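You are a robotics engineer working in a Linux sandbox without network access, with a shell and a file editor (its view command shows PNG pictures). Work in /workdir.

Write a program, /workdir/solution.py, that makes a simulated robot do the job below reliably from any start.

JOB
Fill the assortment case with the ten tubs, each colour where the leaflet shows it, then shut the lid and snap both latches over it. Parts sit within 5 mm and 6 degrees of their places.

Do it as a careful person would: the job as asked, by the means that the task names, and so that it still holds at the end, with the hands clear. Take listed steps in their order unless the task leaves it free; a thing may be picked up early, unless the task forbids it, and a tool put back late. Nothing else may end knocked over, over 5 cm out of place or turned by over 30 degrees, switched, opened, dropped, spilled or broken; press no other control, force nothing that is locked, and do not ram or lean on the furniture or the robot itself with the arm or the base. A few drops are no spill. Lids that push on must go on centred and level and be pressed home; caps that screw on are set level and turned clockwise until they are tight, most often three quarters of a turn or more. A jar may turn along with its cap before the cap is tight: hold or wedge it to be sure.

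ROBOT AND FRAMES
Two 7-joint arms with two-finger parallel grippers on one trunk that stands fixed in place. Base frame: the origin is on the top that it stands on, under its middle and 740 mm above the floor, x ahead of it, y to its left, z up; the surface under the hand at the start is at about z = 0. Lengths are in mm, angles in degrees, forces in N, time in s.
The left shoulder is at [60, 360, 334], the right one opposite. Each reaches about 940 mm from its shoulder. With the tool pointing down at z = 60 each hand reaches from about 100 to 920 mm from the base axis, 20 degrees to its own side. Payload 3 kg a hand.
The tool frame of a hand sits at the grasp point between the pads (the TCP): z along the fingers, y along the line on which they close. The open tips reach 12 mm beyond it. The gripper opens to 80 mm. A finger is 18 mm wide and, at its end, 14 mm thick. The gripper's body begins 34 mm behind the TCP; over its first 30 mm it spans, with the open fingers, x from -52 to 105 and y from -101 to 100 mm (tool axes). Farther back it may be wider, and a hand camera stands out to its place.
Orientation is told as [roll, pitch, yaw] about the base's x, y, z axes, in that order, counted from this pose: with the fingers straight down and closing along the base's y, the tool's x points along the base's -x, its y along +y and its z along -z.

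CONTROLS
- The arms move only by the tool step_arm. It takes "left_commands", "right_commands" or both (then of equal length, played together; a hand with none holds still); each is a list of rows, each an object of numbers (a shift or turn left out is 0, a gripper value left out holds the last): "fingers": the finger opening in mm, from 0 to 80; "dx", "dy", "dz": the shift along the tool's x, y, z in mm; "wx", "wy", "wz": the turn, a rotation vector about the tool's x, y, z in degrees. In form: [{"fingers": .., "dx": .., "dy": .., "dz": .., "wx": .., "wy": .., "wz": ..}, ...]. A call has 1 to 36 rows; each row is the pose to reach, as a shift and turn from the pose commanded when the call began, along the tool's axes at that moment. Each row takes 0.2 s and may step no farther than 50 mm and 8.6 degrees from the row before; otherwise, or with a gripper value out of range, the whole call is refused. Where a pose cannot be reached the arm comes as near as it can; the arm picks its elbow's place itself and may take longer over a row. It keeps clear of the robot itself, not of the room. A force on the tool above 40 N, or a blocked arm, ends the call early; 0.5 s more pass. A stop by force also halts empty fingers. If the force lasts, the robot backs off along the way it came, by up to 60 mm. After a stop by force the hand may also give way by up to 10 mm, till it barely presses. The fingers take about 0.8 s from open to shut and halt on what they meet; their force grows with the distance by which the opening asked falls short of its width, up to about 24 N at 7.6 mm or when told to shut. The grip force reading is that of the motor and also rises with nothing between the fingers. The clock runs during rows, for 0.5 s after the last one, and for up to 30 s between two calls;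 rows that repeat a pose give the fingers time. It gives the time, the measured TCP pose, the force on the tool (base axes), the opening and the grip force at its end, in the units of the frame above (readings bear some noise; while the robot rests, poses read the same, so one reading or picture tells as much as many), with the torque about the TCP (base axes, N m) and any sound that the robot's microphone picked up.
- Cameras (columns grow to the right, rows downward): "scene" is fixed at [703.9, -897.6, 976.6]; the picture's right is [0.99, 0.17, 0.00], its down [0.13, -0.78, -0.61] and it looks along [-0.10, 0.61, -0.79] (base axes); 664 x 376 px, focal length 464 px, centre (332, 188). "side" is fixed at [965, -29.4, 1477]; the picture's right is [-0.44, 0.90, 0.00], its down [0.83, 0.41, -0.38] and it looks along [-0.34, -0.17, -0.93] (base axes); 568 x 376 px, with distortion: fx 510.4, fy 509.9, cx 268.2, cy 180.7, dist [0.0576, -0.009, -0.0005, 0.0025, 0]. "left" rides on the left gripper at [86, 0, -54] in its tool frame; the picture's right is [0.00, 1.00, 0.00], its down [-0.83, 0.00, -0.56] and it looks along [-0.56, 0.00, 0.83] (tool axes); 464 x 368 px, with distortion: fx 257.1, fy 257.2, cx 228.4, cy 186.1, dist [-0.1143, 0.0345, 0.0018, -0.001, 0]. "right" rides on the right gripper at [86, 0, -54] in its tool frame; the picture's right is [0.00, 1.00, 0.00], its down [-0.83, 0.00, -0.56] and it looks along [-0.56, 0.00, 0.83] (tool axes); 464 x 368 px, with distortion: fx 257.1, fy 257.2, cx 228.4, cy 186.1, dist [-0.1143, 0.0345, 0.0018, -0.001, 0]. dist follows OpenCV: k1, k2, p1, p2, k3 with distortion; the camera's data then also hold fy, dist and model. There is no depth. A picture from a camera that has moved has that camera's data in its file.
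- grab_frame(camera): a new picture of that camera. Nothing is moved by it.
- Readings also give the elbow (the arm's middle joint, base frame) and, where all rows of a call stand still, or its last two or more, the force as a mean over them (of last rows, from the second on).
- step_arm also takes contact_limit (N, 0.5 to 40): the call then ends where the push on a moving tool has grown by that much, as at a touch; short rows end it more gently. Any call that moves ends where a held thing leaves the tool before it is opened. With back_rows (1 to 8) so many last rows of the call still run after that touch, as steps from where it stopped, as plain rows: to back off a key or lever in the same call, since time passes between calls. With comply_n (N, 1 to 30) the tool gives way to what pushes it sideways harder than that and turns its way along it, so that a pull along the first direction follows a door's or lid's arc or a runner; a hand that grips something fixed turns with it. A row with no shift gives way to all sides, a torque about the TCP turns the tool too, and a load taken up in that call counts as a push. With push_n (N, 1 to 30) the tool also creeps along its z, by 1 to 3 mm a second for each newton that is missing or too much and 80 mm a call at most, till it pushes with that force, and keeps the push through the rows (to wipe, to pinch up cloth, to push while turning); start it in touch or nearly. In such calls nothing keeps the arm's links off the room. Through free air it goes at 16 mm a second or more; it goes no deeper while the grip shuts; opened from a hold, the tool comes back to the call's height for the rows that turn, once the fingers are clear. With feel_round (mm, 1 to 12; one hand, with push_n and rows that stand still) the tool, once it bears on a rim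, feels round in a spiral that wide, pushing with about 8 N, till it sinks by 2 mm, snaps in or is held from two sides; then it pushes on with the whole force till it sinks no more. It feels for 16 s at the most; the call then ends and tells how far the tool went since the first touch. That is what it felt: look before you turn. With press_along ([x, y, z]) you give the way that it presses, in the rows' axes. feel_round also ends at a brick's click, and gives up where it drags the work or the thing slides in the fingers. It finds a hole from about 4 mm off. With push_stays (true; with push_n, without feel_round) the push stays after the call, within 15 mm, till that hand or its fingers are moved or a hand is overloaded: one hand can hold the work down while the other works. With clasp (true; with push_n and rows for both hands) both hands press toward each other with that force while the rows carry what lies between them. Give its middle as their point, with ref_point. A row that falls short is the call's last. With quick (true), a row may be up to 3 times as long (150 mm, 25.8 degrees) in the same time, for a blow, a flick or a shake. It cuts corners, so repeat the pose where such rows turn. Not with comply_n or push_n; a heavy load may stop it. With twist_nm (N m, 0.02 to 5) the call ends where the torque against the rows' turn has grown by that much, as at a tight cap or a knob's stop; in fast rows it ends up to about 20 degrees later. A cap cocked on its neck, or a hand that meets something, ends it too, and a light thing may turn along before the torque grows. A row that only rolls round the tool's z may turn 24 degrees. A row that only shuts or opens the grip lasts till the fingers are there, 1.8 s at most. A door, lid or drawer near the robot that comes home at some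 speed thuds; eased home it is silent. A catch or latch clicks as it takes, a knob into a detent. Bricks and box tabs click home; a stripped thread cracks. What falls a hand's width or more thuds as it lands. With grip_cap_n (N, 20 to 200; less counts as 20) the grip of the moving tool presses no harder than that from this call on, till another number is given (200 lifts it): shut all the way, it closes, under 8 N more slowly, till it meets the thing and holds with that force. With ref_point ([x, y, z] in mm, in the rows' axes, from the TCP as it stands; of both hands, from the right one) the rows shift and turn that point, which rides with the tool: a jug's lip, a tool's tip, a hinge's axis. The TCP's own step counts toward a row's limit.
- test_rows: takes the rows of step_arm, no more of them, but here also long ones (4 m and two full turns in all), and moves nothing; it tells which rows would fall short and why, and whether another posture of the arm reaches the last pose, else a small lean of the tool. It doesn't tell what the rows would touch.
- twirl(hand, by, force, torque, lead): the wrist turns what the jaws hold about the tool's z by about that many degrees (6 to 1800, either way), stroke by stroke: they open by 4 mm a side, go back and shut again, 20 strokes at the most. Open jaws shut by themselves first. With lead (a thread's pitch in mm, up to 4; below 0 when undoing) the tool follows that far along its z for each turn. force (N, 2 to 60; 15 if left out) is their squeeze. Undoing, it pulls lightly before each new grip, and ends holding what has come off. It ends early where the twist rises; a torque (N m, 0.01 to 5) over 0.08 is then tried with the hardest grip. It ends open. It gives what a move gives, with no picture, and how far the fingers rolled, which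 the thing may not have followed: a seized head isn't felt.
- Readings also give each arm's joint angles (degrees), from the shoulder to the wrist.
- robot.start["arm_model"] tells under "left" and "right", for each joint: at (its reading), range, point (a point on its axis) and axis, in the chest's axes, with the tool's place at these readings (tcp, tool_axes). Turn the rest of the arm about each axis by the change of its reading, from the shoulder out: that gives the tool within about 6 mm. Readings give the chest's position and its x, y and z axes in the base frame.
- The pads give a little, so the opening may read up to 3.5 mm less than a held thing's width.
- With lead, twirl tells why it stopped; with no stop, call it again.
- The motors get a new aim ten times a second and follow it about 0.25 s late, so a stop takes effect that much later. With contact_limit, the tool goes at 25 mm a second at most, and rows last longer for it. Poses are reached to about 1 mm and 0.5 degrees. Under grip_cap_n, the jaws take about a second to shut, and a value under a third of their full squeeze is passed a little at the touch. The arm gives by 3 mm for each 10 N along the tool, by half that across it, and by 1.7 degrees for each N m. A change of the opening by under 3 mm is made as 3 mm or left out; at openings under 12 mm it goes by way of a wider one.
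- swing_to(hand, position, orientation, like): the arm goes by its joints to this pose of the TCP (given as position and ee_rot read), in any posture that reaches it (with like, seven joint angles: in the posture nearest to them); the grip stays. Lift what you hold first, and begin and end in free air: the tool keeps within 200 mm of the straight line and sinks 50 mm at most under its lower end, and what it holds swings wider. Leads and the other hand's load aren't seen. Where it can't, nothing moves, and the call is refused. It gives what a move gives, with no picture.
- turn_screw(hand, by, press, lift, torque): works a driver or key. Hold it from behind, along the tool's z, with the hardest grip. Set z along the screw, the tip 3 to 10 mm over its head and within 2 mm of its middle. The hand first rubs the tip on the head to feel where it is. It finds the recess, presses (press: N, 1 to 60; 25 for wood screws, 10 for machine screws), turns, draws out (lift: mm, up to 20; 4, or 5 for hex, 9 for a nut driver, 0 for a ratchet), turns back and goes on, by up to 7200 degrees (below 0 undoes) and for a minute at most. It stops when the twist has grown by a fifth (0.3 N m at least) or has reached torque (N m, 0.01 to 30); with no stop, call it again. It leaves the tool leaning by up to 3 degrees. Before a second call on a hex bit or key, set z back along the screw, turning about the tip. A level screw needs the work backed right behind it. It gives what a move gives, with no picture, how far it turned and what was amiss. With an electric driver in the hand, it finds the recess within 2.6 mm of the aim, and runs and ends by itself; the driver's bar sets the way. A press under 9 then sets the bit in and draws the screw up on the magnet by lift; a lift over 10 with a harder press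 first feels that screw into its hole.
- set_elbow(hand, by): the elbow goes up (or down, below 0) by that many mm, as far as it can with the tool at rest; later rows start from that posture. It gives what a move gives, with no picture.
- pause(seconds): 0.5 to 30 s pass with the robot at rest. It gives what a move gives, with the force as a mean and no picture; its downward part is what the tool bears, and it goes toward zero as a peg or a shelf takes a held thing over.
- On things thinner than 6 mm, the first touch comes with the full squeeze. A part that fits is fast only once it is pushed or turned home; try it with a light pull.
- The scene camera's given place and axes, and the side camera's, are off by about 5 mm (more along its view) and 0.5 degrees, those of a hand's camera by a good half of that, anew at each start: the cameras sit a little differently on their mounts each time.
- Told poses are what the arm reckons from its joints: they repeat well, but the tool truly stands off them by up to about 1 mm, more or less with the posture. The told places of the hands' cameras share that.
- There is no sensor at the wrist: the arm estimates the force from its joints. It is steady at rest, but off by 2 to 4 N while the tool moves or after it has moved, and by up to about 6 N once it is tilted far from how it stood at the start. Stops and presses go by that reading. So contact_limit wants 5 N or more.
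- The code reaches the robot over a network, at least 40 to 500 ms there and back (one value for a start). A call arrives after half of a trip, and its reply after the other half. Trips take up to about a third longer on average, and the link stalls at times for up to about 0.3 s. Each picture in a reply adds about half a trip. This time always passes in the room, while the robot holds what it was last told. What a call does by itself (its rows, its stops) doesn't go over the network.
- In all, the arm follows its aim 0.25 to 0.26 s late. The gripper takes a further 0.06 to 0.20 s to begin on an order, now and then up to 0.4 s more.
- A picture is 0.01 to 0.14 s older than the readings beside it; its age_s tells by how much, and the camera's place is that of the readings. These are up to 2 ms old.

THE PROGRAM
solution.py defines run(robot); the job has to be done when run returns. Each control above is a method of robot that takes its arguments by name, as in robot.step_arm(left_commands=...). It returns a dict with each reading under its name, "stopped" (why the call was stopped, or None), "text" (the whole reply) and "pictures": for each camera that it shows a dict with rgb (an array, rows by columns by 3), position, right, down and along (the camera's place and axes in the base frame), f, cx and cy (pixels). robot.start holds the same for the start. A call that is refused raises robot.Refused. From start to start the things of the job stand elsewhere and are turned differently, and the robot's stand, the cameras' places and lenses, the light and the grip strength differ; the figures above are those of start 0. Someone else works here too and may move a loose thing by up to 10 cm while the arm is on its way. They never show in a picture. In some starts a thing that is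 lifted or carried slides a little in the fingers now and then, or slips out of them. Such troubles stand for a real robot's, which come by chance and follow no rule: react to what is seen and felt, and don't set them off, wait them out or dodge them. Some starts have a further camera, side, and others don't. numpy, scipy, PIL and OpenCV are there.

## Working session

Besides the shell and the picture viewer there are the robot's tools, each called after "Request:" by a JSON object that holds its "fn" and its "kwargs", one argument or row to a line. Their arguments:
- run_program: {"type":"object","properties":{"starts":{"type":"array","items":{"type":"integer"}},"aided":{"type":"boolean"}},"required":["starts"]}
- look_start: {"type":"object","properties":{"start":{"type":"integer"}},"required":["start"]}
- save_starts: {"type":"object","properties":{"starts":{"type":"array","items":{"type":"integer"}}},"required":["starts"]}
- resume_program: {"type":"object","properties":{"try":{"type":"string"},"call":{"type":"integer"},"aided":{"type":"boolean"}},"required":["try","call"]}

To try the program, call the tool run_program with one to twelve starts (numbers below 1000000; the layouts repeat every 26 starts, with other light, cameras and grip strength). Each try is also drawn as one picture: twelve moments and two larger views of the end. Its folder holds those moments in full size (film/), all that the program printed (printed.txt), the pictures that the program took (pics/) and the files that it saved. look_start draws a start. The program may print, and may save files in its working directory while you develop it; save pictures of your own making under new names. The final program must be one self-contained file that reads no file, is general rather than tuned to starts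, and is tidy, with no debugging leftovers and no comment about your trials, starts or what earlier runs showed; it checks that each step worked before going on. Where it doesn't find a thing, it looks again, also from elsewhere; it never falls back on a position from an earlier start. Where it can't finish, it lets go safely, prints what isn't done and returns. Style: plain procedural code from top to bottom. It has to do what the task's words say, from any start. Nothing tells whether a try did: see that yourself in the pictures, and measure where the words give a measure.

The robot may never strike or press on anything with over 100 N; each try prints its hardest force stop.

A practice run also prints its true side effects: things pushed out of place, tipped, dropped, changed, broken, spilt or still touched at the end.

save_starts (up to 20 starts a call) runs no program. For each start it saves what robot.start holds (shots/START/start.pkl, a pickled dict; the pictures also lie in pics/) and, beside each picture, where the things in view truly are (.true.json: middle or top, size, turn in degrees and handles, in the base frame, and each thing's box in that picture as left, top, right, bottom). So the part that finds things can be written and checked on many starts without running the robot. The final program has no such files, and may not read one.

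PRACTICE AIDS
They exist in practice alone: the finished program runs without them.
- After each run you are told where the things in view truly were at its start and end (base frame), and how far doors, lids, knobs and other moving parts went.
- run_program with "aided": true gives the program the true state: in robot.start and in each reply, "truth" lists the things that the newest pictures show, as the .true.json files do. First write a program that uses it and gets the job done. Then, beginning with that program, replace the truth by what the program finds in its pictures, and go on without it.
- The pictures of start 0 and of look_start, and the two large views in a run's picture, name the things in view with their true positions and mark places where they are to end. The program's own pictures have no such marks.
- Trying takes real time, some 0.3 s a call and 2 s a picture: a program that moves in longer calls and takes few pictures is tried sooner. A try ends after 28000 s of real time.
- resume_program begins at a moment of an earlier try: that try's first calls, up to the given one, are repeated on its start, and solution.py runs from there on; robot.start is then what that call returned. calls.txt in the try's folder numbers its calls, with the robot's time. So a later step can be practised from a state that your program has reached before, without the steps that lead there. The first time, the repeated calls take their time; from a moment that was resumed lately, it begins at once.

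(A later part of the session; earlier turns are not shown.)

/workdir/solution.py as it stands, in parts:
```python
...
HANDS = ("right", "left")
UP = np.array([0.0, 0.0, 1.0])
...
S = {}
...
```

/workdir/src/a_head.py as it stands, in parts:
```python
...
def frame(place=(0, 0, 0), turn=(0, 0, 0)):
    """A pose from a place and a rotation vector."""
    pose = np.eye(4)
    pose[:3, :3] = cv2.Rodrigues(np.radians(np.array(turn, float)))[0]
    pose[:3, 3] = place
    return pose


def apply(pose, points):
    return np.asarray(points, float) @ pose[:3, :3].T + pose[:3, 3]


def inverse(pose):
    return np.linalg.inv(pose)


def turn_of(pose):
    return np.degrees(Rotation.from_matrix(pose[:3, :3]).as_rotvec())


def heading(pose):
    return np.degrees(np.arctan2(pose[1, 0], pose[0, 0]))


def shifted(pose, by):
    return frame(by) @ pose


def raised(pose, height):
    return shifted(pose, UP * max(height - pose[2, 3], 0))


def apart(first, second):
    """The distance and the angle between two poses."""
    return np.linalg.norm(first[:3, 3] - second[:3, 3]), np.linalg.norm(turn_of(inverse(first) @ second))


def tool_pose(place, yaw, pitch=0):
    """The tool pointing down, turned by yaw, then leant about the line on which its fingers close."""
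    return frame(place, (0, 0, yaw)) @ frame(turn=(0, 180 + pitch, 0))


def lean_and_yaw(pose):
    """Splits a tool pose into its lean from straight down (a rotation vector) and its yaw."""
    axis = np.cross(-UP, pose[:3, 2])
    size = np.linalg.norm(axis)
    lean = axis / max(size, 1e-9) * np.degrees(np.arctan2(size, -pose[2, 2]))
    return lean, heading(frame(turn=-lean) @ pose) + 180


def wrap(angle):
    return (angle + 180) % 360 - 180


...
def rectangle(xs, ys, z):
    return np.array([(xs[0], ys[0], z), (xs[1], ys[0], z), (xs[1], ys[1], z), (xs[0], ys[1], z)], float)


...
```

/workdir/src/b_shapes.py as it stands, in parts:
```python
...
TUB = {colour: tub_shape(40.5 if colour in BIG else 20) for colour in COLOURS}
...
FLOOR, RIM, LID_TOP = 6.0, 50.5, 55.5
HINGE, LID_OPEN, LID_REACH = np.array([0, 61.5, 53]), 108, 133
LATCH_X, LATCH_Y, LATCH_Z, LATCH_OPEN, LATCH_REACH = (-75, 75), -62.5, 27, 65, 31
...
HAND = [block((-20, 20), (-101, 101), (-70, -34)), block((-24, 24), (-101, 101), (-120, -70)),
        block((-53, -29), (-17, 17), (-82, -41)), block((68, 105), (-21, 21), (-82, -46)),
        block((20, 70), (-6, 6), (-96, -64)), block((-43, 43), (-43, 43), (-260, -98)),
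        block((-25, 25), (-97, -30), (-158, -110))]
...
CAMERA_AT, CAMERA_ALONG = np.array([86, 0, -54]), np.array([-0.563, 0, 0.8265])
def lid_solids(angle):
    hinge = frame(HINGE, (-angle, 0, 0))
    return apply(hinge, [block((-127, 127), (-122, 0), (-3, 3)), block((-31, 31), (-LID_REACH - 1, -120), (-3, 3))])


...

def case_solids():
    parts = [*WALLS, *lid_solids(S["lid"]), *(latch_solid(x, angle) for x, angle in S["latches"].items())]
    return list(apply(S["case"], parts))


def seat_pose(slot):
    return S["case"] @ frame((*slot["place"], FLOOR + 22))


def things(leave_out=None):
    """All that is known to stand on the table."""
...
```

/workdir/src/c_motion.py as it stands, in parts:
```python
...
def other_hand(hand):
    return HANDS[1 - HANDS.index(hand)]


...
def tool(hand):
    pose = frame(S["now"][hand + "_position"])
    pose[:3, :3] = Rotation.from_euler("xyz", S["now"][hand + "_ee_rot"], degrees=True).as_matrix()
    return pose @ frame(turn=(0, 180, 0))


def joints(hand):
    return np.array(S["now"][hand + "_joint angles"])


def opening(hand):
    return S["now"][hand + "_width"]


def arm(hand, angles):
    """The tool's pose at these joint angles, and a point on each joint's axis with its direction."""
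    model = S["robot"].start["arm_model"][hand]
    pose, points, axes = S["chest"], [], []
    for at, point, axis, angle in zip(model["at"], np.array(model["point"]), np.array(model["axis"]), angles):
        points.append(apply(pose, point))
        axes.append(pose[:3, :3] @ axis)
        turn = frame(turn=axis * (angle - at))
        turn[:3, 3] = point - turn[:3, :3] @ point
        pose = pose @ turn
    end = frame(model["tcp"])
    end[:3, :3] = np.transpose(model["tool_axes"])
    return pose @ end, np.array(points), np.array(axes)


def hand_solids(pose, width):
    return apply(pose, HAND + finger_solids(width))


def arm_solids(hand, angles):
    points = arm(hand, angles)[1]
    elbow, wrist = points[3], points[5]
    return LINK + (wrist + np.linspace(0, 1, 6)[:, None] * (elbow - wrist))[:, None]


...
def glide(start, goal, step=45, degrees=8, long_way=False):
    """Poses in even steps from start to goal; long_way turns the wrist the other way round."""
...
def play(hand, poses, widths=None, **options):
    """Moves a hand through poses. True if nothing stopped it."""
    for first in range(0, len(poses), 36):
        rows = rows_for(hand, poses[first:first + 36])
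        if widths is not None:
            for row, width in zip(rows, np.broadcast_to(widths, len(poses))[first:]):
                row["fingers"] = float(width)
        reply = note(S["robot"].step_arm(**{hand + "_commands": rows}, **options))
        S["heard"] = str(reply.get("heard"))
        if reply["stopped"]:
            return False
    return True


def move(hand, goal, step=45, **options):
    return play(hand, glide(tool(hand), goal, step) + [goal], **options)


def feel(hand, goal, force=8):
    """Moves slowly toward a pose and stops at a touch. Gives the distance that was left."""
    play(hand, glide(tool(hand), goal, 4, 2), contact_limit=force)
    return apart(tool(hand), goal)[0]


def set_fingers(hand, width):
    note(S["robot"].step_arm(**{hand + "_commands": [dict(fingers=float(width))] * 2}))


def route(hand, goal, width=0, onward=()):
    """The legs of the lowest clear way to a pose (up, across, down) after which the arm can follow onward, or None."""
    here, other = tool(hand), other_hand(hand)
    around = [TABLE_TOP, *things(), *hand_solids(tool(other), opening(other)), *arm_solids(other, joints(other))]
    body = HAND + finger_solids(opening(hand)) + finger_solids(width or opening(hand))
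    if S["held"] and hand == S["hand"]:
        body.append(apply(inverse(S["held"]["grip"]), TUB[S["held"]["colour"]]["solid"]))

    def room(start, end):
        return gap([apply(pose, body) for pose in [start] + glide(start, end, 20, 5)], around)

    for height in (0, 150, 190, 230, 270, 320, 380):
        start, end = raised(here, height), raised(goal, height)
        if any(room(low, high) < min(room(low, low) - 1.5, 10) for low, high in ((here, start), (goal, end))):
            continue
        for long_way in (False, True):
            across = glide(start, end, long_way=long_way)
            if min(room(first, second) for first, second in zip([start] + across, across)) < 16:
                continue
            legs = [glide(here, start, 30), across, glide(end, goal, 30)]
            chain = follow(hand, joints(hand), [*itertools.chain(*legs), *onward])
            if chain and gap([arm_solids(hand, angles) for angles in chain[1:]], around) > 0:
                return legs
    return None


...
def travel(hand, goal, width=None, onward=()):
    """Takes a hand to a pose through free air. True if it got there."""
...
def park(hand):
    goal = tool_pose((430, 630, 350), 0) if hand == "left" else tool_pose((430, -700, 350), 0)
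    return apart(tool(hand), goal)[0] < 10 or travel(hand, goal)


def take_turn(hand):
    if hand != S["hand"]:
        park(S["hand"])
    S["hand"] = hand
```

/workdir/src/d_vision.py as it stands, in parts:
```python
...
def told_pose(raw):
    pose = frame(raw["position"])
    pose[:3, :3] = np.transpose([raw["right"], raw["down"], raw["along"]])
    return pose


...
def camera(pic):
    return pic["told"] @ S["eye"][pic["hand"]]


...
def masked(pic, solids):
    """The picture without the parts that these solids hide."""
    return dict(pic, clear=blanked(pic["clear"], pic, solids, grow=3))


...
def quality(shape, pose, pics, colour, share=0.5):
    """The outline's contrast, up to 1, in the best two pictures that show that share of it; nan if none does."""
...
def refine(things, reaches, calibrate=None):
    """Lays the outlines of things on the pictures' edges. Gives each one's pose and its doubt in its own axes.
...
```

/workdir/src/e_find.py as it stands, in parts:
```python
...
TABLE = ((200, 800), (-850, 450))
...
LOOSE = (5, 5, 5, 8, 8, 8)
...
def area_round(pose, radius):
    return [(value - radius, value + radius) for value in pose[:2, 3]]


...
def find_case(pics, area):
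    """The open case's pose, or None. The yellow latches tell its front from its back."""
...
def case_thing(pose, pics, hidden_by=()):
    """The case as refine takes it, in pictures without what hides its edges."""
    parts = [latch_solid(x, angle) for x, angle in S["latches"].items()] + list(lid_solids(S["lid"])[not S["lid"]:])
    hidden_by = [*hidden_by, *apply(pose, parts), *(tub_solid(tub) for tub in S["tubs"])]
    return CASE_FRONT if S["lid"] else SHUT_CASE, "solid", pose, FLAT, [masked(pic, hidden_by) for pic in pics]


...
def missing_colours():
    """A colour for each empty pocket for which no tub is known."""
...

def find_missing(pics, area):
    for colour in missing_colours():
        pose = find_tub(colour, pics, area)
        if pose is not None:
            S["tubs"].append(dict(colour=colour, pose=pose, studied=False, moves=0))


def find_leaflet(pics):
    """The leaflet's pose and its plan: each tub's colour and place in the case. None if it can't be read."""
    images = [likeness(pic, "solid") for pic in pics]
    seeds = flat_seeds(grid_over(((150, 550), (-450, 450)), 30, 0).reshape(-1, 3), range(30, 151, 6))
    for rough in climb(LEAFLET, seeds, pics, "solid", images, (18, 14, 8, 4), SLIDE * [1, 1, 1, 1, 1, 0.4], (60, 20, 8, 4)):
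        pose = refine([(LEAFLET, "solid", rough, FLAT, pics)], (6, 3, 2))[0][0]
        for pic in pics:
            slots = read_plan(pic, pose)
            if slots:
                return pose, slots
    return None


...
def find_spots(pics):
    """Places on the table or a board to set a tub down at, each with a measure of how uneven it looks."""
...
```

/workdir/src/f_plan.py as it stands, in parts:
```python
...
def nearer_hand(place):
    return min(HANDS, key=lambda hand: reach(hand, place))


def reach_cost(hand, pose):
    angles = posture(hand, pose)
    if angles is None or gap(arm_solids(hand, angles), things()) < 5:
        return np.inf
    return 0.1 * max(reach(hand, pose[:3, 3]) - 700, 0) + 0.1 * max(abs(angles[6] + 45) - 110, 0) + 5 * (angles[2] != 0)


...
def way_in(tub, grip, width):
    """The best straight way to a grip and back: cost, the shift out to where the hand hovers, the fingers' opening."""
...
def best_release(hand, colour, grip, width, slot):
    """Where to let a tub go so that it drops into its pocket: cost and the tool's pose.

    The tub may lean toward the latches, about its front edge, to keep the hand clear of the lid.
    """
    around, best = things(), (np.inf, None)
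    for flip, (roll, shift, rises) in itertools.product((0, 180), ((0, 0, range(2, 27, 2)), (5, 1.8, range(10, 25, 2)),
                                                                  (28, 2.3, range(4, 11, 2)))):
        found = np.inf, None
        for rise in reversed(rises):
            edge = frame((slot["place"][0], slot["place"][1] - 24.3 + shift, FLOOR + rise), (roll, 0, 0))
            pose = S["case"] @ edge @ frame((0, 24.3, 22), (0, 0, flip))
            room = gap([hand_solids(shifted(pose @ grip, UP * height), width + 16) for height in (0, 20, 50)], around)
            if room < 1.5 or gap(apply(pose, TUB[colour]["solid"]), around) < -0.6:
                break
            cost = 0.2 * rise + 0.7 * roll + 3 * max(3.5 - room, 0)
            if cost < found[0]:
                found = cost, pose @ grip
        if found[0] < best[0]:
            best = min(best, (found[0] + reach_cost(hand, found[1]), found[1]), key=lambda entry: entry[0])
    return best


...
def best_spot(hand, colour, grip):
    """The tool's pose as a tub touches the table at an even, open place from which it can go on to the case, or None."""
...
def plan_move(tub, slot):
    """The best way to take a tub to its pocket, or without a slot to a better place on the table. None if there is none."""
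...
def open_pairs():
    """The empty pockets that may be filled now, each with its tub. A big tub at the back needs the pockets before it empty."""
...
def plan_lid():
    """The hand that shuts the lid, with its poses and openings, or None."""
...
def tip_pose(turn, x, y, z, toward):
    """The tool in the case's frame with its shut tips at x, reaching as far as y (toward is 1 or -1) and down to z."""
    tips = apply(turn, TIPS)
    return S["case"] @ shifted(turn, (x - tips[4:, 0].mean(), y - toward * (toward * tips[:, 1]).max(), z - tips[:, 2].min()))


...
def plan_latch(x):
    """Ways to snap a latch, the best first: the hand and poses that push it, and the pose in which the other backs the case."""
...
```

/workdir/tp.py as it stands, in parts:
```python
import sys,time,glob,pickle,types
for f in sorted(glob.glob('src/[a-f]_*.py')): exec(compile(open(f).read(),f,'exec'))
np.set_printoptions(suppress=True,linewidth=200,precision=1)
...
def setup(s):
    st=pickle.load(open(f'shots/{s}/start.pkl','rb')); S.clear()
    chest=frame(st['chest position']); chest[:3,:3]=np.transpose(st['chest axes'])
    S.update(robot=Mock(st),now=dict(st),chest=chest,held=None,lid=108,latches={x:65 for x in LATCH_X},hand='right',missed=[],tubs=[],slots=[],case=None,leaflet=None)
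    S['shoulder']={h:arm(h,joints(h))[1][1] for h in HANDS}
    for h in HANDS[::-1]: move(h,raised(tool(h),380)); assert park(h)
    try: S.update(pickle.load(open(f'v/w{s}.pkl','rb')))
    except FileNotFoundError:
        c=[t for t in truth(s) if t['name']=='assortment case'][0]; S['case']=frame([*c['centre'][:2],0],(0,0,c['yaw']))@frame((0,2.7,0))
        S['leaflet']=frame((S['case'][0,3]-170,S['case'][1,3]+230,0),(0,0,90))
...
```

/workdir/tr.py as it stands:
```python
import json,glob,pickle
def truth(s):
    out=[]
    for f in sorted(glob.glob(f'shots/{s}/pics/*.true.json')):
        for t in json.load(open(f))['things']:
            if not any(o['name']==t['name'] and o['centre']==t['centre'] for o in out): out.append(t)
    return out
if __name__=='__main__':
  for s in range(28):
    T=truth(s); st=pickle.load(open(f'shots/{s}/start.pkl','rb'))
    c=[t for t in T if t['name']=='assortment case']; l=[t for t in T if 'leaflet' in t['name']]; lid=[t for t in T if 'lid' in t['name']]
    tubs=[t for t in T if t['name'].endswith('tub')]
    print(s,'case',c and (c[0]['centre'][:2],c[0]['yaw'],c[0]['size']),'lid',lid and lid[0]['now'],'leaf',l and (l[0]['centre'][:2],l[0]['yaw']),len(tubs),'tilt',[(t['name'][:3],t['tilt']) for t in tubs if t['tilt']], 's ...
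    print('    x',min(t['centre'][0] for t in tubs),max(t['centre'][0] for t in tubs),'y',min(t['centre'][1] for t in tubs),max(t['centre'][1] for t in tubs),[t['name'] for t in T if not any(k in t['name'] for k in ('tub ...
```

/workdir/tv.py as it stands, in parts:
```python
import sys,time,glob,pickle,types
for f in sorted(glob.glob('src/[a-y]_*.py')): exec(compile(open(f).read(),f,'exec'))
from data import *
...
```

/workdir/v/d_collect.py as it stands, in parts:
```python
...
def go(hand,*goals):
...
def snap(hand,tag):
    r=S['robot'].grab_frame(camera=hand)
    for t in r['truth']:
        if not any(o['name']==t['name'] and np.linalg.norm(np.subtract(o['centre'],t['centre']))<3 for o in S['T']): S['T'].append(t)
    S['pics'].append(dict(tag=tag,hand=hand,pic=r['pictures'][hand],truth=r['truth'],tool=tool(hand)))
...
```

```bash
cd /workdir && python3 - <<'EOF'
p='src/c_motion.py'; s=open(p).read()
s=s.replace('''    if hand != S["hand"]:
        park(S["hand"])
    S["hand"] = hand''','''    park(other_hand(hand))
    S["hand"] = hand''')
s=s.replace('''S["heard"] = str(reply.get("heard"))''','''S["heard"] += str(reply.get("heard", ""))''')
s=s.replace('''def arm(hand, angles):''','''def force(hand):
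    return np.array(S["now"][hand + "_ft_force"])


def arm(hand, angles):''')
s=s.replace('''def feel(hand, goal, force=8):''','''def feel(hand, goal, limit=8):''').replace("contact_limit=force","contact_limit=limit")
s=s.replace("return play(hand, glide(tool(hand), goal, step) + [goal], **options)","return play(hand, glide(tool(hand), goal, step))").replace("def move(hand, goal, step=45, **options):","def move(hand, goal, step=25):")
open(p,'w').write(s)
p='src/f_plan.py'; s=open(p).read()
s=s.replace('''        if found[0] < best[0]:
            best = min(best, (found[0] + reach_cost(hand, found[1]), found[1]), key=lambda entry: entry[0])
''','''        if found[0] < best[0]:
            turning = 0.05 * apart(tool(hand), found[1])[1] * bool(S["held"])
            best = min(best, (found[0] + turning + reach_cost(hand, found[1]), found[1]), key=lambda entry: entry[0])
''')
open(p,'w').write(s)
p='src/e_find.py'; s=open(p).read()
s=s.replace('''def find_missing(pics, area):''','''def find_missing(pics, area, close=False):''').replace("dict(colour=colour, pose=pose, studied=False, moves=0)","dict(colour=colour, pose=pose, sure=close or pose[2, 2] > 0.95)")
s=s.replace('''def find_leaflet(''','''def unhidden(pic, place, solids):
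    """The picture without those of these solids that stand between the camera and a place."""
    far = 0.85 * apply(inverse(camera(pic)), place)
    sight = apply(camera(pic), np.vstack([rectangle((-1, 1), (-1, 1), 0), rectangle((-20, 20), (-20, 20), 0) + far]))
    return masked(pic, [solid for solid in solids if gap(sight, solid) < 0])


def refit(shape, colour, pose, spread, pics, reaches):
    """One thing's pose laid on the pictures, and how well they bear it out."""
    pose = refine([(shape, colour, pose, spread, pics)], reaches)[0][0]
    return pose, quality(shape, pose, pics, colour)


def find_leaflet(''')
open(p,'w').write(s)
s=open('tp.py').read()
s=s.replace("hand='right',missed=[]","hand='right',heard='',missed=[]").replace("src/[a-f]_","src/[a-y]_")
open('tp.py','w').write(s)
EOF
cat > src/g_look.py <<'EOF'


# ---------------------------------------------------------------- looking about

def view_pose(place, distance, yaw, pitch):
    """The tool's pose in which the hand's camera looks at a place from that far."""
    pose = tool_pose(place, yaw, pitch)
    return shifted(pose, -pose[:3, :3] @ (CAMERA_AT + CAMERA_ALONG * distance))


def views_round(hand, place, distance, pitch=10):
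    return [view_pose(place, distance, yaw if hand == "right" else -yaw, pitch) for yaw in (0, 90, 180, -60, 45)]


def look_from(hand, poses, most=9):
    """Pictures from the first so many of these poses that the hand can get to."""
    take_turn(hand)
    pics = []
    for pose in poses:
        if len(pics) < most and reach_cost(hand, pose) < np.inf and gap(hand_solids(pose, 80), things()) > 20:
            if travel(hand, pose, None if S["held"] else 80):
                pics.append(snap(hand))
            elif S["held"] and not holding(hand):
                break
    return pics


def sweep(x, yaw):
    """Pictures of the whole table."""
    return [pic for hand, ys in zip(HANDS, ((-620, -450, -280, -110), (210, 40, -130)))
            for pic in look_from(hand, [tool_pose((x, y, 350), yaw, 20) for y in ys])]


def read_leaflet():
    for hand, x, y, yaw in (("left", 480, 60, -170), ("left", 520, 170, -160), ("left", 470, -50, -185), ("right", 520, -60, 165)):
        pics = look_from(hand, [tool_pose((x, y, 350), yaw, -5)])
        found = pics and find_leaflet(pics)
        if found:
            S["leaflet"], S["slots"] = found
            return True
    return False


def calibrate(hand, pics):
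    """Works out how a hand's camera sits on its mount from the case and the upright tubs, seen from several sides."""
    pics = [pic for pic in pics if pic["hand"] == hand]
    lidless = [masked(pic, apply(S["case"], lid_solids(S["lid"]))) for pic in pics]
    tubs = [(TUB[tub["colour"]], tub["colour"], tub["pose"], LOOSE, lidless) for tub in S["tubs"] if tub["pose"][2, 2] > 0.8]
    S["case"] = refine([case_thing(S["case"], pics), *tubs], (7, 4, 3, 2, 2), hand)[0][0]


def survey():
    """Finds the case, the leaflet's plan, the tubs and free places. True if the case and the plan were found."""
    pics = []
    for x, yaw in SWEEPS:
        if S["case"] is None:
            pics += sweep(x, yaw)
            S["case"] = find_case(pics, TABLE)
    if S["case"] is None or not read_leaflet():
        return False
    find_missing(pics, TABLE)
    for hand in reversed(HANDS):
        pics += look_from(hand, views_round(hand, apply(S["case"], 30 * UP), 350), 3)
        calibrate(hand, pics)
    S["tubs"] = []
    find_missing(pics, TABLE)
    S["spots"] = find_spots(pics)
    return True


def search_near(place):
    """Looks for missing tubs round a place."""
    place, hand = np.array([*place[:2], 25]), nearer_hand(place)
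    pics = look_from(hand, views_round(hand, place, 310, 5), 3)
    if pics:
        find_missing(pics, area_round(frame(place), 170), close=True)


def search():
    """Looks for missing tubs behind, before and in the case, then all over the table."""
    for place in ((-70, 110, 0), (70, 110, 0), (0, -60, 0)):
        if missing_colours():
            search_near(apply(S["case"], place))
    for x, yaw in SWEEPS:
        if missing_colours():
            find_missing(sweep(x, yaw), TABLE)


def locate_case(hand, yaw):
    """Looks down on the case and brings its pose up to date, also if it was moved. Gives the last picture, or None."""
    pics = []
    for _ in range(3):
        yaws = sorted(heading(S["case"]) + np.array([90, -90]), key=lambda other: abs(wrap(other - yaw)))
        above = [view_pose(apply(S["case"], (0, -20, 330)), 0, other, 20) for other in yaws]
        pics = look_from(hand, above + views_round(hand, apply(S["case"], 30 * UP), 350), 1)
        if not pics:
            return None
        load = [held_solid(pics[0]["tool"])] if S["held"] else []
        shape, colour, pose, spread, clear = case_thing(S["case"], pics, load)
        pose, doubt = refine([(shape, colour, pose, spread, clear)], (6, 3, 2, 2))[0]
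        if quality(shape, pose, clear, colour, 0.3) > 0.7 and doubt[:2].max() < 0.6:
            S["case"] = pose
            return pics[0]
        pics += look_from(hand, views_round(hand, apply(S["case"], 30 * UP), 420), 2)
        pics = [masked(pic, [held_solid(pic["tool"])] if S["held"] else []) for pic in pics]
        pose = find_case(pics, area_round(S["case"], 160))
        if pose is not None:
            S["case"] = refine([case_thing(pose, pics)], (6, 3, 2))[0][0]
    return None


def seated(slot, pics):
    """Whether the pictures show the right tub level in a pocket, and the pose that fits it best."""
    colour, seat = slot["colour"], seat_pose(slot)
    pose, merit = refit(TUB[colour]["top"], colour, seat, (3, 3, 3, 3, 3, 3), pics, (7, 4, 2, 2))
    distance, angle = apart(seat @ frame(22 * UP), pose @ frame(22 * UP))
    return merit > 0.5 and distance < 3.5 and angle < 4.5, pose
EOF
cat > src/h_job.py <<'EOF'


# ---------------------------------------------------------------- filling the case

def forget(tub):
    S["tubs"] = [other for other in S["tubs"] if other is not tub]


def holding(hand):
    return bool(S["held"]) and -8 < opening(hand) - S["held"]["width"] < 4


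def check_hold(hand, pic):
    """Measures how the tub sits in the fingers. False if it is gone or can't be made out."""
    if not holding(hand):
        return False
    held = S["held"]
    across = abs(held["grip"][:3, 1])
    pose, merit = refit(TUB[held["colour"]], held["colour"], pic["tool"] @ inverse(held["grip"]),
                        np.r_[4 - 3 * across, 1.5 + 6 * across], [pic], (16, 9, 5, 3, 2))
    if merit > 0.45:
        held["grip"] = inverse(pose) @ pic["tool"]
    return merit > 0.45


def take(plan):
    """Looks at a tub once more from close by, grips it and lifts it. True if it is in the fingers."""
    hand, tub, grip, colour = plan["hand"], plan["tub"], plan["grip"], plan["tub"]["colour"]
    planned = tub["pose"] @ grip
    take_turn(hand)
    if not travel(hand, shifted(planned, plan["back"]), plan["spread"], [planned]):
        S["missed"].append(planned)
        return False
    pic = unhidden(snap(hand), tub["pose"][:3, 3], things(tub))
    seen, merit = refit(TUB[colour], colour, tub["pose"], LOOSE, [pic], (9, 5, 3, 2))
    if merit < 0.55:
        S["missed"].append(planned)
        forget(tub)
        return False
    if merit >= 0.55:
        tub["pose"] = seen
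    pose = tub["pose"] @ grip
    cost, back, spread = way_in(tub, grip, plan["width"])
    if cost == np.inf or max(apart(pose, planned)) > 12:
        return False
    play(hand, glide(tool(hand), shifted(pose, back), 15) + glide(shifted(pose, back), shifted(pose, 0.4 * back), 20), spread)
    forget(tub)
    if feel(hand, pose) < 3:
        set_fingers(hand, 0)
        S["held"] = dict(colour=colour, grip=grip, width=plan["width"], origin=pose)
    if not holding(hand):
        S["missed"].append(pose)
        set_fingers(hand, spread)
        S["held"] = None
    move(hand, shifted(tool(hand), back), 12)
    return holding(hand)


def let_go(hand):
    set_fingers(hand, S["held"]["width"] + 16)
    S["held"] = None
    move(hand, shifted(tool(hand), 80 * UP), 15)


def release_for(hand, slot):
    """The tool's poses with the held tub just over the case and at its release, or None."""
    held = S["held"]
    release = best_release(hand, held["colour"], held["grip"], held["width"], slot)[1]
    return None if release is None else (shifted(release, UP * (RIM + 12 - held_solid(release)[:, 2].min())), release)


def put_in(hand, slot):
    """Lowers the held tub into its pocket and lets it go. False if it is still held or was lost on the way."""
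    for _ in range(3):
        poses = release_for(hand, slot)
        pic = poses and locate_case(hand, lean_and_yaw(poses[1])[1])
        poses = pic and check_hold(hand, pic) and release_for(hand, slot)
        if not poses or not travel(hand, poses[0], onward=poses[1:]) or not check_hold(hand, snap(hand)):
            return False
        poses = release_for(hand, slot)
        if not poses or max(apart(tool(hand), poses[0])) > 14:
            continue
        move(hand, poses[0])
        feel(hand, poses[1])
        if not holding(hand):
            move(hand, shifted(tool(hand), 80 * UP))
            return False
        if held_solid(tool(hand))[:, 2].min() < RIM - 12:
            let_go(hand)
            return True
        move(hand, shifted(poses[0], 20 * UP))
    return False


def press_home(hand, slot, pose):
    """Presses on a tub that stands proud, and draws it toward its place."""
    top = apply(pose, TUB[slot["colour"]]["solid"][4:])
    high = (top.mean(0) + top[top[:, 2].argmax()]) / 2
    toward = (seat_pose(slot)[:3, 3] - apply(pose, -22 * UP)) * [1, 1, 0]
    for yaw in (90, -90):
        touch = frame(high + 12 * UP, (0, 0, heading(S["case"]))) @ tool_pose((0, 0, 0), yaw, -12 * np.sign(yaw) - 10 * (yaw < 0))
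        if gap(apply(touch, HAND), things()) > 3 and travel(hand, shifted(touch, 25 * UP), 0, [touch]):
            feel(hand, shifted(touch, -5 * UP), 10)
            move(hand, shifted(tool(hand), np.clip(toward, -4, 4) - 1.5 * UP))
            move(hand, shifted(tool(hand), 80 * UP))
            set_fingers(hand, 80)
            return


def check_seat(hand, slot):
    """Marks a pocket as filled if its tub is seen to sit in it, if need be after pressing it home."""
    good, pose = seated(slot, [snap(hand)])
    for presses_left in (2, 1, 0):
        if good:
            break
        good, pose = seated(slot, look_from(hand, views_round(hand, seat_pose(slot)[:3, 3], 290, 15), 2))
        if not good and presses_left and apart(pose, seat_pose(slot))[0] < 12:
            press_home(hand, slot, pose)
    slot["filled"] = good


def set_down(hand):
    """Stands the held tub on a free place, or else where it came from, and lets it go once it touches."""
    for _ in range(3):
        spot = best_spot(hand, S["held"]["colour"], S["held"]["grip"])
        pose = S["held"]["origin"] if spot is None else spot
        if travel(hand, shifted(pose, 65 * UP), onward=[pose]) and holding(hand):
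            check_hold(hand, snap(hand))
            feel(hand, shifted(pose, -8 * UP), 6)
            if holding(hand) and (spot is None or held_solid(tool(hand))[:, 2].min() < 22):
                let_go(hand)
                return
            move(hand, shifted(pose, 80 * UP))
        if not holding(hand):
            return
        S["spots"] = [(rough, place) for rough, place in S["spots"] if np.linalg.norm((place - pose[:3, 3])[:2]) > 70]


def next_move():
    """The next tub to move: into its pocket, else to a better place, else out of the way of one that can't be had."""
    pairs = open_pairs()
    for slot, tub in pairs:
        if not tub["sure"]:
            return dict(tub=tub)
        plan = plan_move(tub, slot) or S["detours"].count(tub["colour"]) < 7 and plan_move(tub, None)
        if plan:
            return plan
    for _, tub in pairs:
        for other in sorted(S["tubs"], key=lambda other: apart(other["pose"], tub["pose"])[0]):
            plan = other is not tub and apart(other["pose"], tub["pose"])[0] < 130 and plan_move(other, None)
            if plan:
                return plan
    return None


def move_tub(plan):
    """Carries a plan out. Wherever the tub doesn't end in its pocket, it is looked for again."""
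    tub, place = plan["tub"], plan["tub"]["pose"][:3, 3]
    missing = len(missing_colours())
    if "hand" not in plan:
        forget(tub)
    elif take(plan):
        if plan["slot"] and put_in(plan["hand"], plan["slot"]):
            check_seat(plan["hand"], plan["slot"])
        elif holding(plan["hand"]):
            S["detours"].append(tub["colour"])
            set_down(plan["hand"])
        place = tool(plan["hand"])[:3, 3]
    if holding(S["hand"]):
        return
    S["held"] = None
    if len(missing_colours()) > missing:
        search_near(place)
    if len(missing_colours()) > missing:
        search()


def all_seated():
    """Looks the filled case over from several sides. A pocket whose tub doesn't sit in it counts as empty again."""
    hand = nearer_hand(S["case"][:3, 3])
    pic = locate_case(hand, 0)
    pics = [pic] * bool(pic) + look_from(hand, views_round(hand, apply(S["case"], 40 * UP), 300, 15), 2)
    for slot in S["slots"]:
        good, pose = seated(slot, pics)
        if not good:
            press_home(hand, slot, pose)
            check_seat(hand, slot)
    return all(slot["filled"] for slot in S["slots"])


def fill_case():
    search()
    for _ in range(60):
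        if all(slot["filled"] for slot in S["slots"]) and all_seated():
            return True
        plan = next_move()
        if plan is None:
            locate_case(nearer_hand(S["case"][:3, 3]), 0)
            search()
            plan = next_move()
        if plan is None:
            return False
        move_tub(plan)
        if S["held"]:
            return False
    return False


# ---------------------------------------------------------------- the lid and the latches

def lid_height(hand, limit):
    """Feels with the shut fingertips how high the lid's front stands."""
    turn = frame(turn=turn_of(inverse(S["case"]) @ tool(hand)))
    touch = tip_pose(turn, 0, -60, LID_TOP, -1)
    play(hand, glide(tool(hand), shifted(touch, 22 * UP), 15), 0)
    feel(hand, shifted(touch, -8 * UP), limit)
    height = LID_TOP + tool(hand)[2, 3] - touch[2, 3]
    move(hand, shifted(touch, 30 * UP))
    return height


def shut_lid():
    for _ in range(3):
        plan = plan_lid()
        plan = plan and locate_case(plan[0], lean_and_yaw(plan[1][0])[1]) and plan_lid()
        if not plan:
            continue
        hand, poses, widths = plan
        take_turn(hand)
        if not travel(hand, shifted(poses[0], 50 * UP), widths[0], poses):
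            continue
        if feel(hand, poses[0]) > 3 or not play(hand, poses, widths):
            move(hand, shifted(tool(hand), 70 * UP))
            continue
        front = shifted(tool(hand), -10 * S["case"][:3, 1])
        play(hand, [front, *glide(front, shifted(front, 35 * UP), 15)])
        height = lid_height(hand, 7)
        if height > LID_TOP + 2:
            height = lid_height(hand, 22)
        move(hand, shifted(tool(hand), 60 * UP))
        if height > LID_TOP - 3.5:
            S["lid"] = 0
            return height < LID_TOP + 3
    return False


def take_places(x):
    """Brings one hand before a latch and the other behind the case. Gives the first with its arc, or None."""
    back = S["case"][:3, 1]
    for hand, arc, backing in plan_latch(x)[:3]:
        jobs = [(other_hand(hand), shifted(backing, 35 * back + 70 * UP), [backing]),
                (hand, shifted(arc[0], -25 * back + 70 * UP), arc)]
        for order in (jobs, jobs[::-1]):
            take_turn(order[0][0])
            if all(travel(mover, goal, 0, onward) for mover, goal, onward in order):
                move(other_hand(hand), shifted(backing, 12 * back))
                move(other_hand(hand), backing, 4)
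                move(hand, arc[0])
                return hand, arc
    return None


def push_latch(hand, arc):
    """Raises a latch and pushes it on in small steps until it clicks. Both hands then draw back."""
    back, unloaded = S["case"][:3, 1], force(hand)
    S["heard"] = ""
    going = play(hand, arc)
    for _ in range(24):
        if going and "click" not in S["heard"] and (unloaded - force(hand)) @ back < 35:
            going = move(hand, shifted(tool(hand), 2 * back))
    for mover, away in ((hand, -back), (other_hand(hand), back)):
        move(mover, shifted(tool(mover), 24 * away), 5)
    for mover, away in ((hand, -back), (other_hand(hand), back)):
        move(mover, shifted(tool(mover), 20 * away + 80 * UP))
    return "click" in S["heard"]


def snap_latch(x):
    for _ in range(3):
        places = locate_case(nearer_hand(S["case"][:3, 3]), 0) and take_places(x)
        if places and push_latch(*places):
            S["latches"][x] = 0
            return True
    return False


# ---------------------------------------------------------------- the job

def do_job():
    """Gives what was left undone, or None."""
    for hand in reversed(HANDS):
        move(hand, raised(tool(hand), 380))
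    if not survey():
        return "nothing was done: the case or the leaflet's plan wasn't found"
    if not fill_case():
        empty = ", ".join(slot["colour"] for slot in S["slots"] if not slot["filled"])
        return f"tubs not seated ({empty}); the lid and the latches are open"
    if not shut_lid():
        return "the lid isn't shut and the latches are open"
    left = [x for x in LATCH_X if not snap_latch(x)]
    return f"{len(left)} of the two latches didn't click" if left else None


def clear_away():
    """Sets down what is still held and takes both hands out of the way."""
    hand = S["hand"]
    if holding(hand):
        feel(hand, shifted(tool(hand), -UP * tool(hand)[2, 3]), 6)
        let_go(hand)
    for hand in (*HANDS, HANDS[0]):
        park(hand)


def run(robot):
    start = robot.start
    chest = frame(start["chest position"])
    chest[:3, :3] = np.transpose(start["chest axes"])
    S.clear()
    S.update(robot=robot, now=dict(start), chest=chest, hand="right", heard="", wood={}, case=None, leaflet=None,
             slots=[], tubs=[], spots=[], held=None, missed=[], detours=[], lid=LID_OPEN,
             latches={x: LATCH_OPEN for x in LATCH_X}, eye={hand: np.eye(4) for hand in HANDS})
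    S["shoulder"] = {hand: arm(hand, joints(hand))[1][1] for hand in HANDS}
    S["mount"] = {hand: inverse(tool(hand)) @ told_pose(start["pictures"][hand]) for hand in HANDS}
    try:
        undone = do_job()
    except robot.Refused as refusal:
        undone = f"the job was broken off, as a call was refused ({refusal})"
    clear_away()
    print(f"Not done: {undone}." if undone else "Done: ten tubs seated, the lid shut and both latches snapped.")
EOF
python3 - <<'EOF'
p='/workdir/src/b_shapes.py'; s=open(p).read()
s=s.replace('''def case_solids():''','''def held_solid(pose):
    """The held tub with the tool at this pose."""
    return apply(pose @ inverse(S["held"]["grip"]), TUB[S["held"]["colour"]]["solid"])


def case_solids():''')
open(p,'w').write(s)
p='/workdir/src/c_motion.py'; s=open(p).read()
s=s.replace('''body.append(apply(inverse(S["held"]["grip"]), TUB[S["held"]["colour"]]["solid"]))''','''body.append(held_solid(np.eye(4)))''')
open(p,'w').write(s)
p='/workdir/src/g_look.py'; s=open(p).read()
s=s.replace('''def view_pose(''','''SWEEPS = ((530, 0), (620, 25), (430, -25))


def view_pose(''',1)
open(p,'w').write(s)
EOF
cat > tq.py <<'EOF'
import tp
from tp import *
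for s in eval(sys.argv[1]):
    setup(s); S['tubs']=[]; t0=time.time()
    for x in S['slots']: x['filled']=True
    plan=plan_lid(); line=f"{s} yaw{heading(S['case']):.0f} lid "
    if plan:
        h,P,W=plan; take_turn(h); ok=travel(h,shifted(P[0],50*UP),W[0],P); line+=f"{h[0]} roll{np.linalg.norm(lean_and_yaw(P[0])[0]):.0f} {ok}"
        if ok: move(h,P[0]); play(h,P,W); move(h,shifted(tool(h),100*UP))
    S['lid']=0
    for x in LATCH_X:
        take_turn('right'); travel('right',view_pose(apply(S['case'],(0,-20,330)),0,0,20)); c0=S['robot'].calls
        plans=plan_latch(x); r=take_places(x) if plans else None; line+=f" | {len(plans)}"
        if r:
            h=r[0]; o=other_hand(h); d=lambda k:'%.0f/%.0f'%(np.linalg.norm(lean_and_yaw(tool(k))[0]),wrap(lean_and_yaw(tool(k))[1]-heading(S['case'])))
            play(h,r[1]); g=gap([*hand_solids(tool(h),0),*arm_solids(h,joints(h))],[*hand_solids(tool(o),0),*arm_solids(o,joints(o))])
            line+=f" push {h[0]} {d(h)} back {d(o)} gap{g:.0f} calls{S['robot'].calls-c0}"
            for k,sg in((h,-1),(o,1)): move(k,shifted(tool(k),sg*44*S['case'][:3,1]+80*UP))
        else: line+=' FAIL'
    print(line,[park(h) for h in ('right','left','right')],'sw',S['robot'].swings,'t%.0f'%(time.time()-t0))
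EOF
(python3 tq.py "range(13)" > v/p1.txt 2>&1 &  python3 tq.py "range(13,26)" > v/p2.txt 2>&1; wait); cat v/p1.txt v/p2.txt | cut -c1-190 | head -60
```

```text
   SHORT left
   SHORT left
0 yaw88 lid l roll10 True | 210 push r 0/90 back 28/-90 gap30 calls8 | 193 push l 0/90 back 23/-58 gap30 calls7 [np.True_, np.True_, np.True_] sw 1 t5
1 yaw78 lid r roll5 True | 85 push r 0/90 back 28/-90 gap20 calls8 | 144 push r 18/120 back 15/-90 gap30 calls7 [np.True_, np.True_, np.True_] sw 1 t4
2 yaw-175 lid r roll10 True | 232 push l 0/90 back 15/-90 gap30 calls6 | 191 push l 0/90 back 28/-90 gap30 calls6 [np.True_, np.True_, np.True_] sw 0 t4
3 yaw-36 lid l roll10 True | 260 push r 0/90 back 15/-90 gap30 calls9 | 174 push r 0/90 back 15/-90 gap30 calls7 [np.True_, np.True_, np.True_] sw 2 t5
4 yaw97 lid l roll10 True | 100 push r 0/120 back 28/-90 gap9 calls8 | 74 push l 0/90 back 15/-60 gap-4 calls8 [np.True_, np.True_, np.True_] sw 1 t5
5 yaw-174 lid r roll10 True | 241 push l 0/90 back 15/-90 gap30 calls6 | 162 push l 0/90 back 28/-90 gap30 calls6 [np.True_, np.True_, np.True_] sw 0 t3
6 yaw90 lid r roll5 True | 82 push r 18/90 back 15/-120 gap30 calls9 | 12 push r 18/120 back 15/90 gap15 calls8 [np.True_, np.True_, np.True_] sw 1 t4
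7 yaw176 lid r roll10 True | 234 push l 0/90 back 15/-90 gap30 calls6 | 226 push l 0/90 back 28/-90 gap30 calls6 [np.True_, np.True_, np.True_] sw 0 t3
8 yaw157 lid r roll10 True | 143 push l 0/90 back 28/-90 gap30 calls6 | 240 push l 0/90 back 28/-90 gap30 calls6 [np.True_, np.True_, np.True_] sw 0 t3
9 yaw-68 lid l roll10 True | 36 push r 18/90 back 15/-90 gap30 calls9 | 98 push r 0/90 back 23/-88 gap30 calls7 [np.True_, np.True_, np.True_] sw 2 t4
   SHORT left
   SHORT left
10 yaw95 lid l roll10 True | 107 push r 0/120 back 28/-90 gap30 calls8 | 141 push l 0/90 back 23/-88 gap30 calls8 [np.True_, np.True_, np.True_] sw 2 t4
11 yaw84 lid r roll5 True | 92 push r 0/90 back 28/-90 gap20 calls9 | 66 push r 0/60 back 28/90 gap30 calls16 [np.True_, np.True_, np.True_] sw 5 t6
12 yaw90 lid r roll5 True | 131 push r 0/120 back 28/-90 gap30 calls8 | 196 push l 0/90 back 23/-58 gap30 calls7 [np.True_, np.True_, np.True_] sw 2 t4
   SHORT right
   SHORT right
13 yaw100 lid l roll10 True | 117 push r 0/120 back 28/-90 gap12 calls8 | 107 push l 0/90 back 15/-60 gap-2 calls9 [np.True_, np.True_, np.True_] sw 3 t5
   SHORT right
   SHORT right
14 yaw86 lid r roll20 True | 104 push r 0/90 back 15/-120 gap29 calls9 | 90 push l 0/90 back 15/-60 gap30 calls7 [np.True_, np.True_, np.True_] sw 3 t5
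15 yaw15 lid r roll10 True | 209 push r 0/90 back 15/-90 gap30 calls7 | 202 push r 0/90 back 15/-90 gap30 calls7 [np.True_, np.True_, np.True_] sw 0 t4
16 yaw168 lid r roll10 True | 227 push l 0/90 back 15/-90 gap30 calls6 | 164 FAIL [np.True_, np.True_, np.True_] sw 0 t7
17 yaw1 lid r roll10 True | 208 push r 0/90 back 15/-90 gap30 calls7 | 251 push r 0/90 back 15/-90 gap30 calls7 [np.True_, np.True_, np.True_] sw 0 t4
18 yaw91 lid r roll5 True | 125 push r 0/120 back 28/-90 gap30 calls8 | 149 push l 0/90 back 23/-58 gap30 calls8 [np.True_, np.True_, np.True_] sw 2 t4
19 yaw-47 lid l roll10 True | 188 push r 0/90 back 15/-90 gap30 calls9 | 150 push r 0/90 back 15/-90 gap30 calls7 [np.True_, np.True_, np.True_] sw 2 t4
20 yaw93 lid r roll10 True | 106 push r 18/90 back 15/-120 gap30 calls8 | 129 push l 0/90 back 23/-58 gap30 calls8 [np.True_, np.True_, np.True_] sw 2 t4
21 yaw90 lid r roll5 True | 129 push r 0/120 back 28/-90 gap30 calls8 | 154 push l 0/90 back 23/-58 gap30 calls8 [np.True_, np.True_, np.True_] sw 2 t4
22 yaw90 lid r roll10 True | 106 push r 18/90 back 15/-90 gap23 calls8 | 146 push l 0/90 back 23/-58 gap30 calls8 [np.True_, np.True_, np.True_] sw 2 t4
23 yaw78 lid r roll10 True | 100 push r 0/90 back 28/-90 gap30 calls8 | 138 push r 0/90 back 33/-85 gap-16 calls8 [np.True_, np.True_, np.True_] sw 0 t4
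24 yaw91 lid r roll20 True | 76 push r 0/90 back 28/-90 gap30 calls8 | 110 push r 0/90 back 15/-120 gap30 calls8 [np.True_, np.True_, np.True_] sw 1 t4
25 yaw86 lid r roll5 True | 148 push r 0/90 back 28/-90 gap17 calls9 | 170 push l 0/90 back 23/-58 gap30 calls7 [np.True_, np.True_, np.True_] sw 2 t4
```

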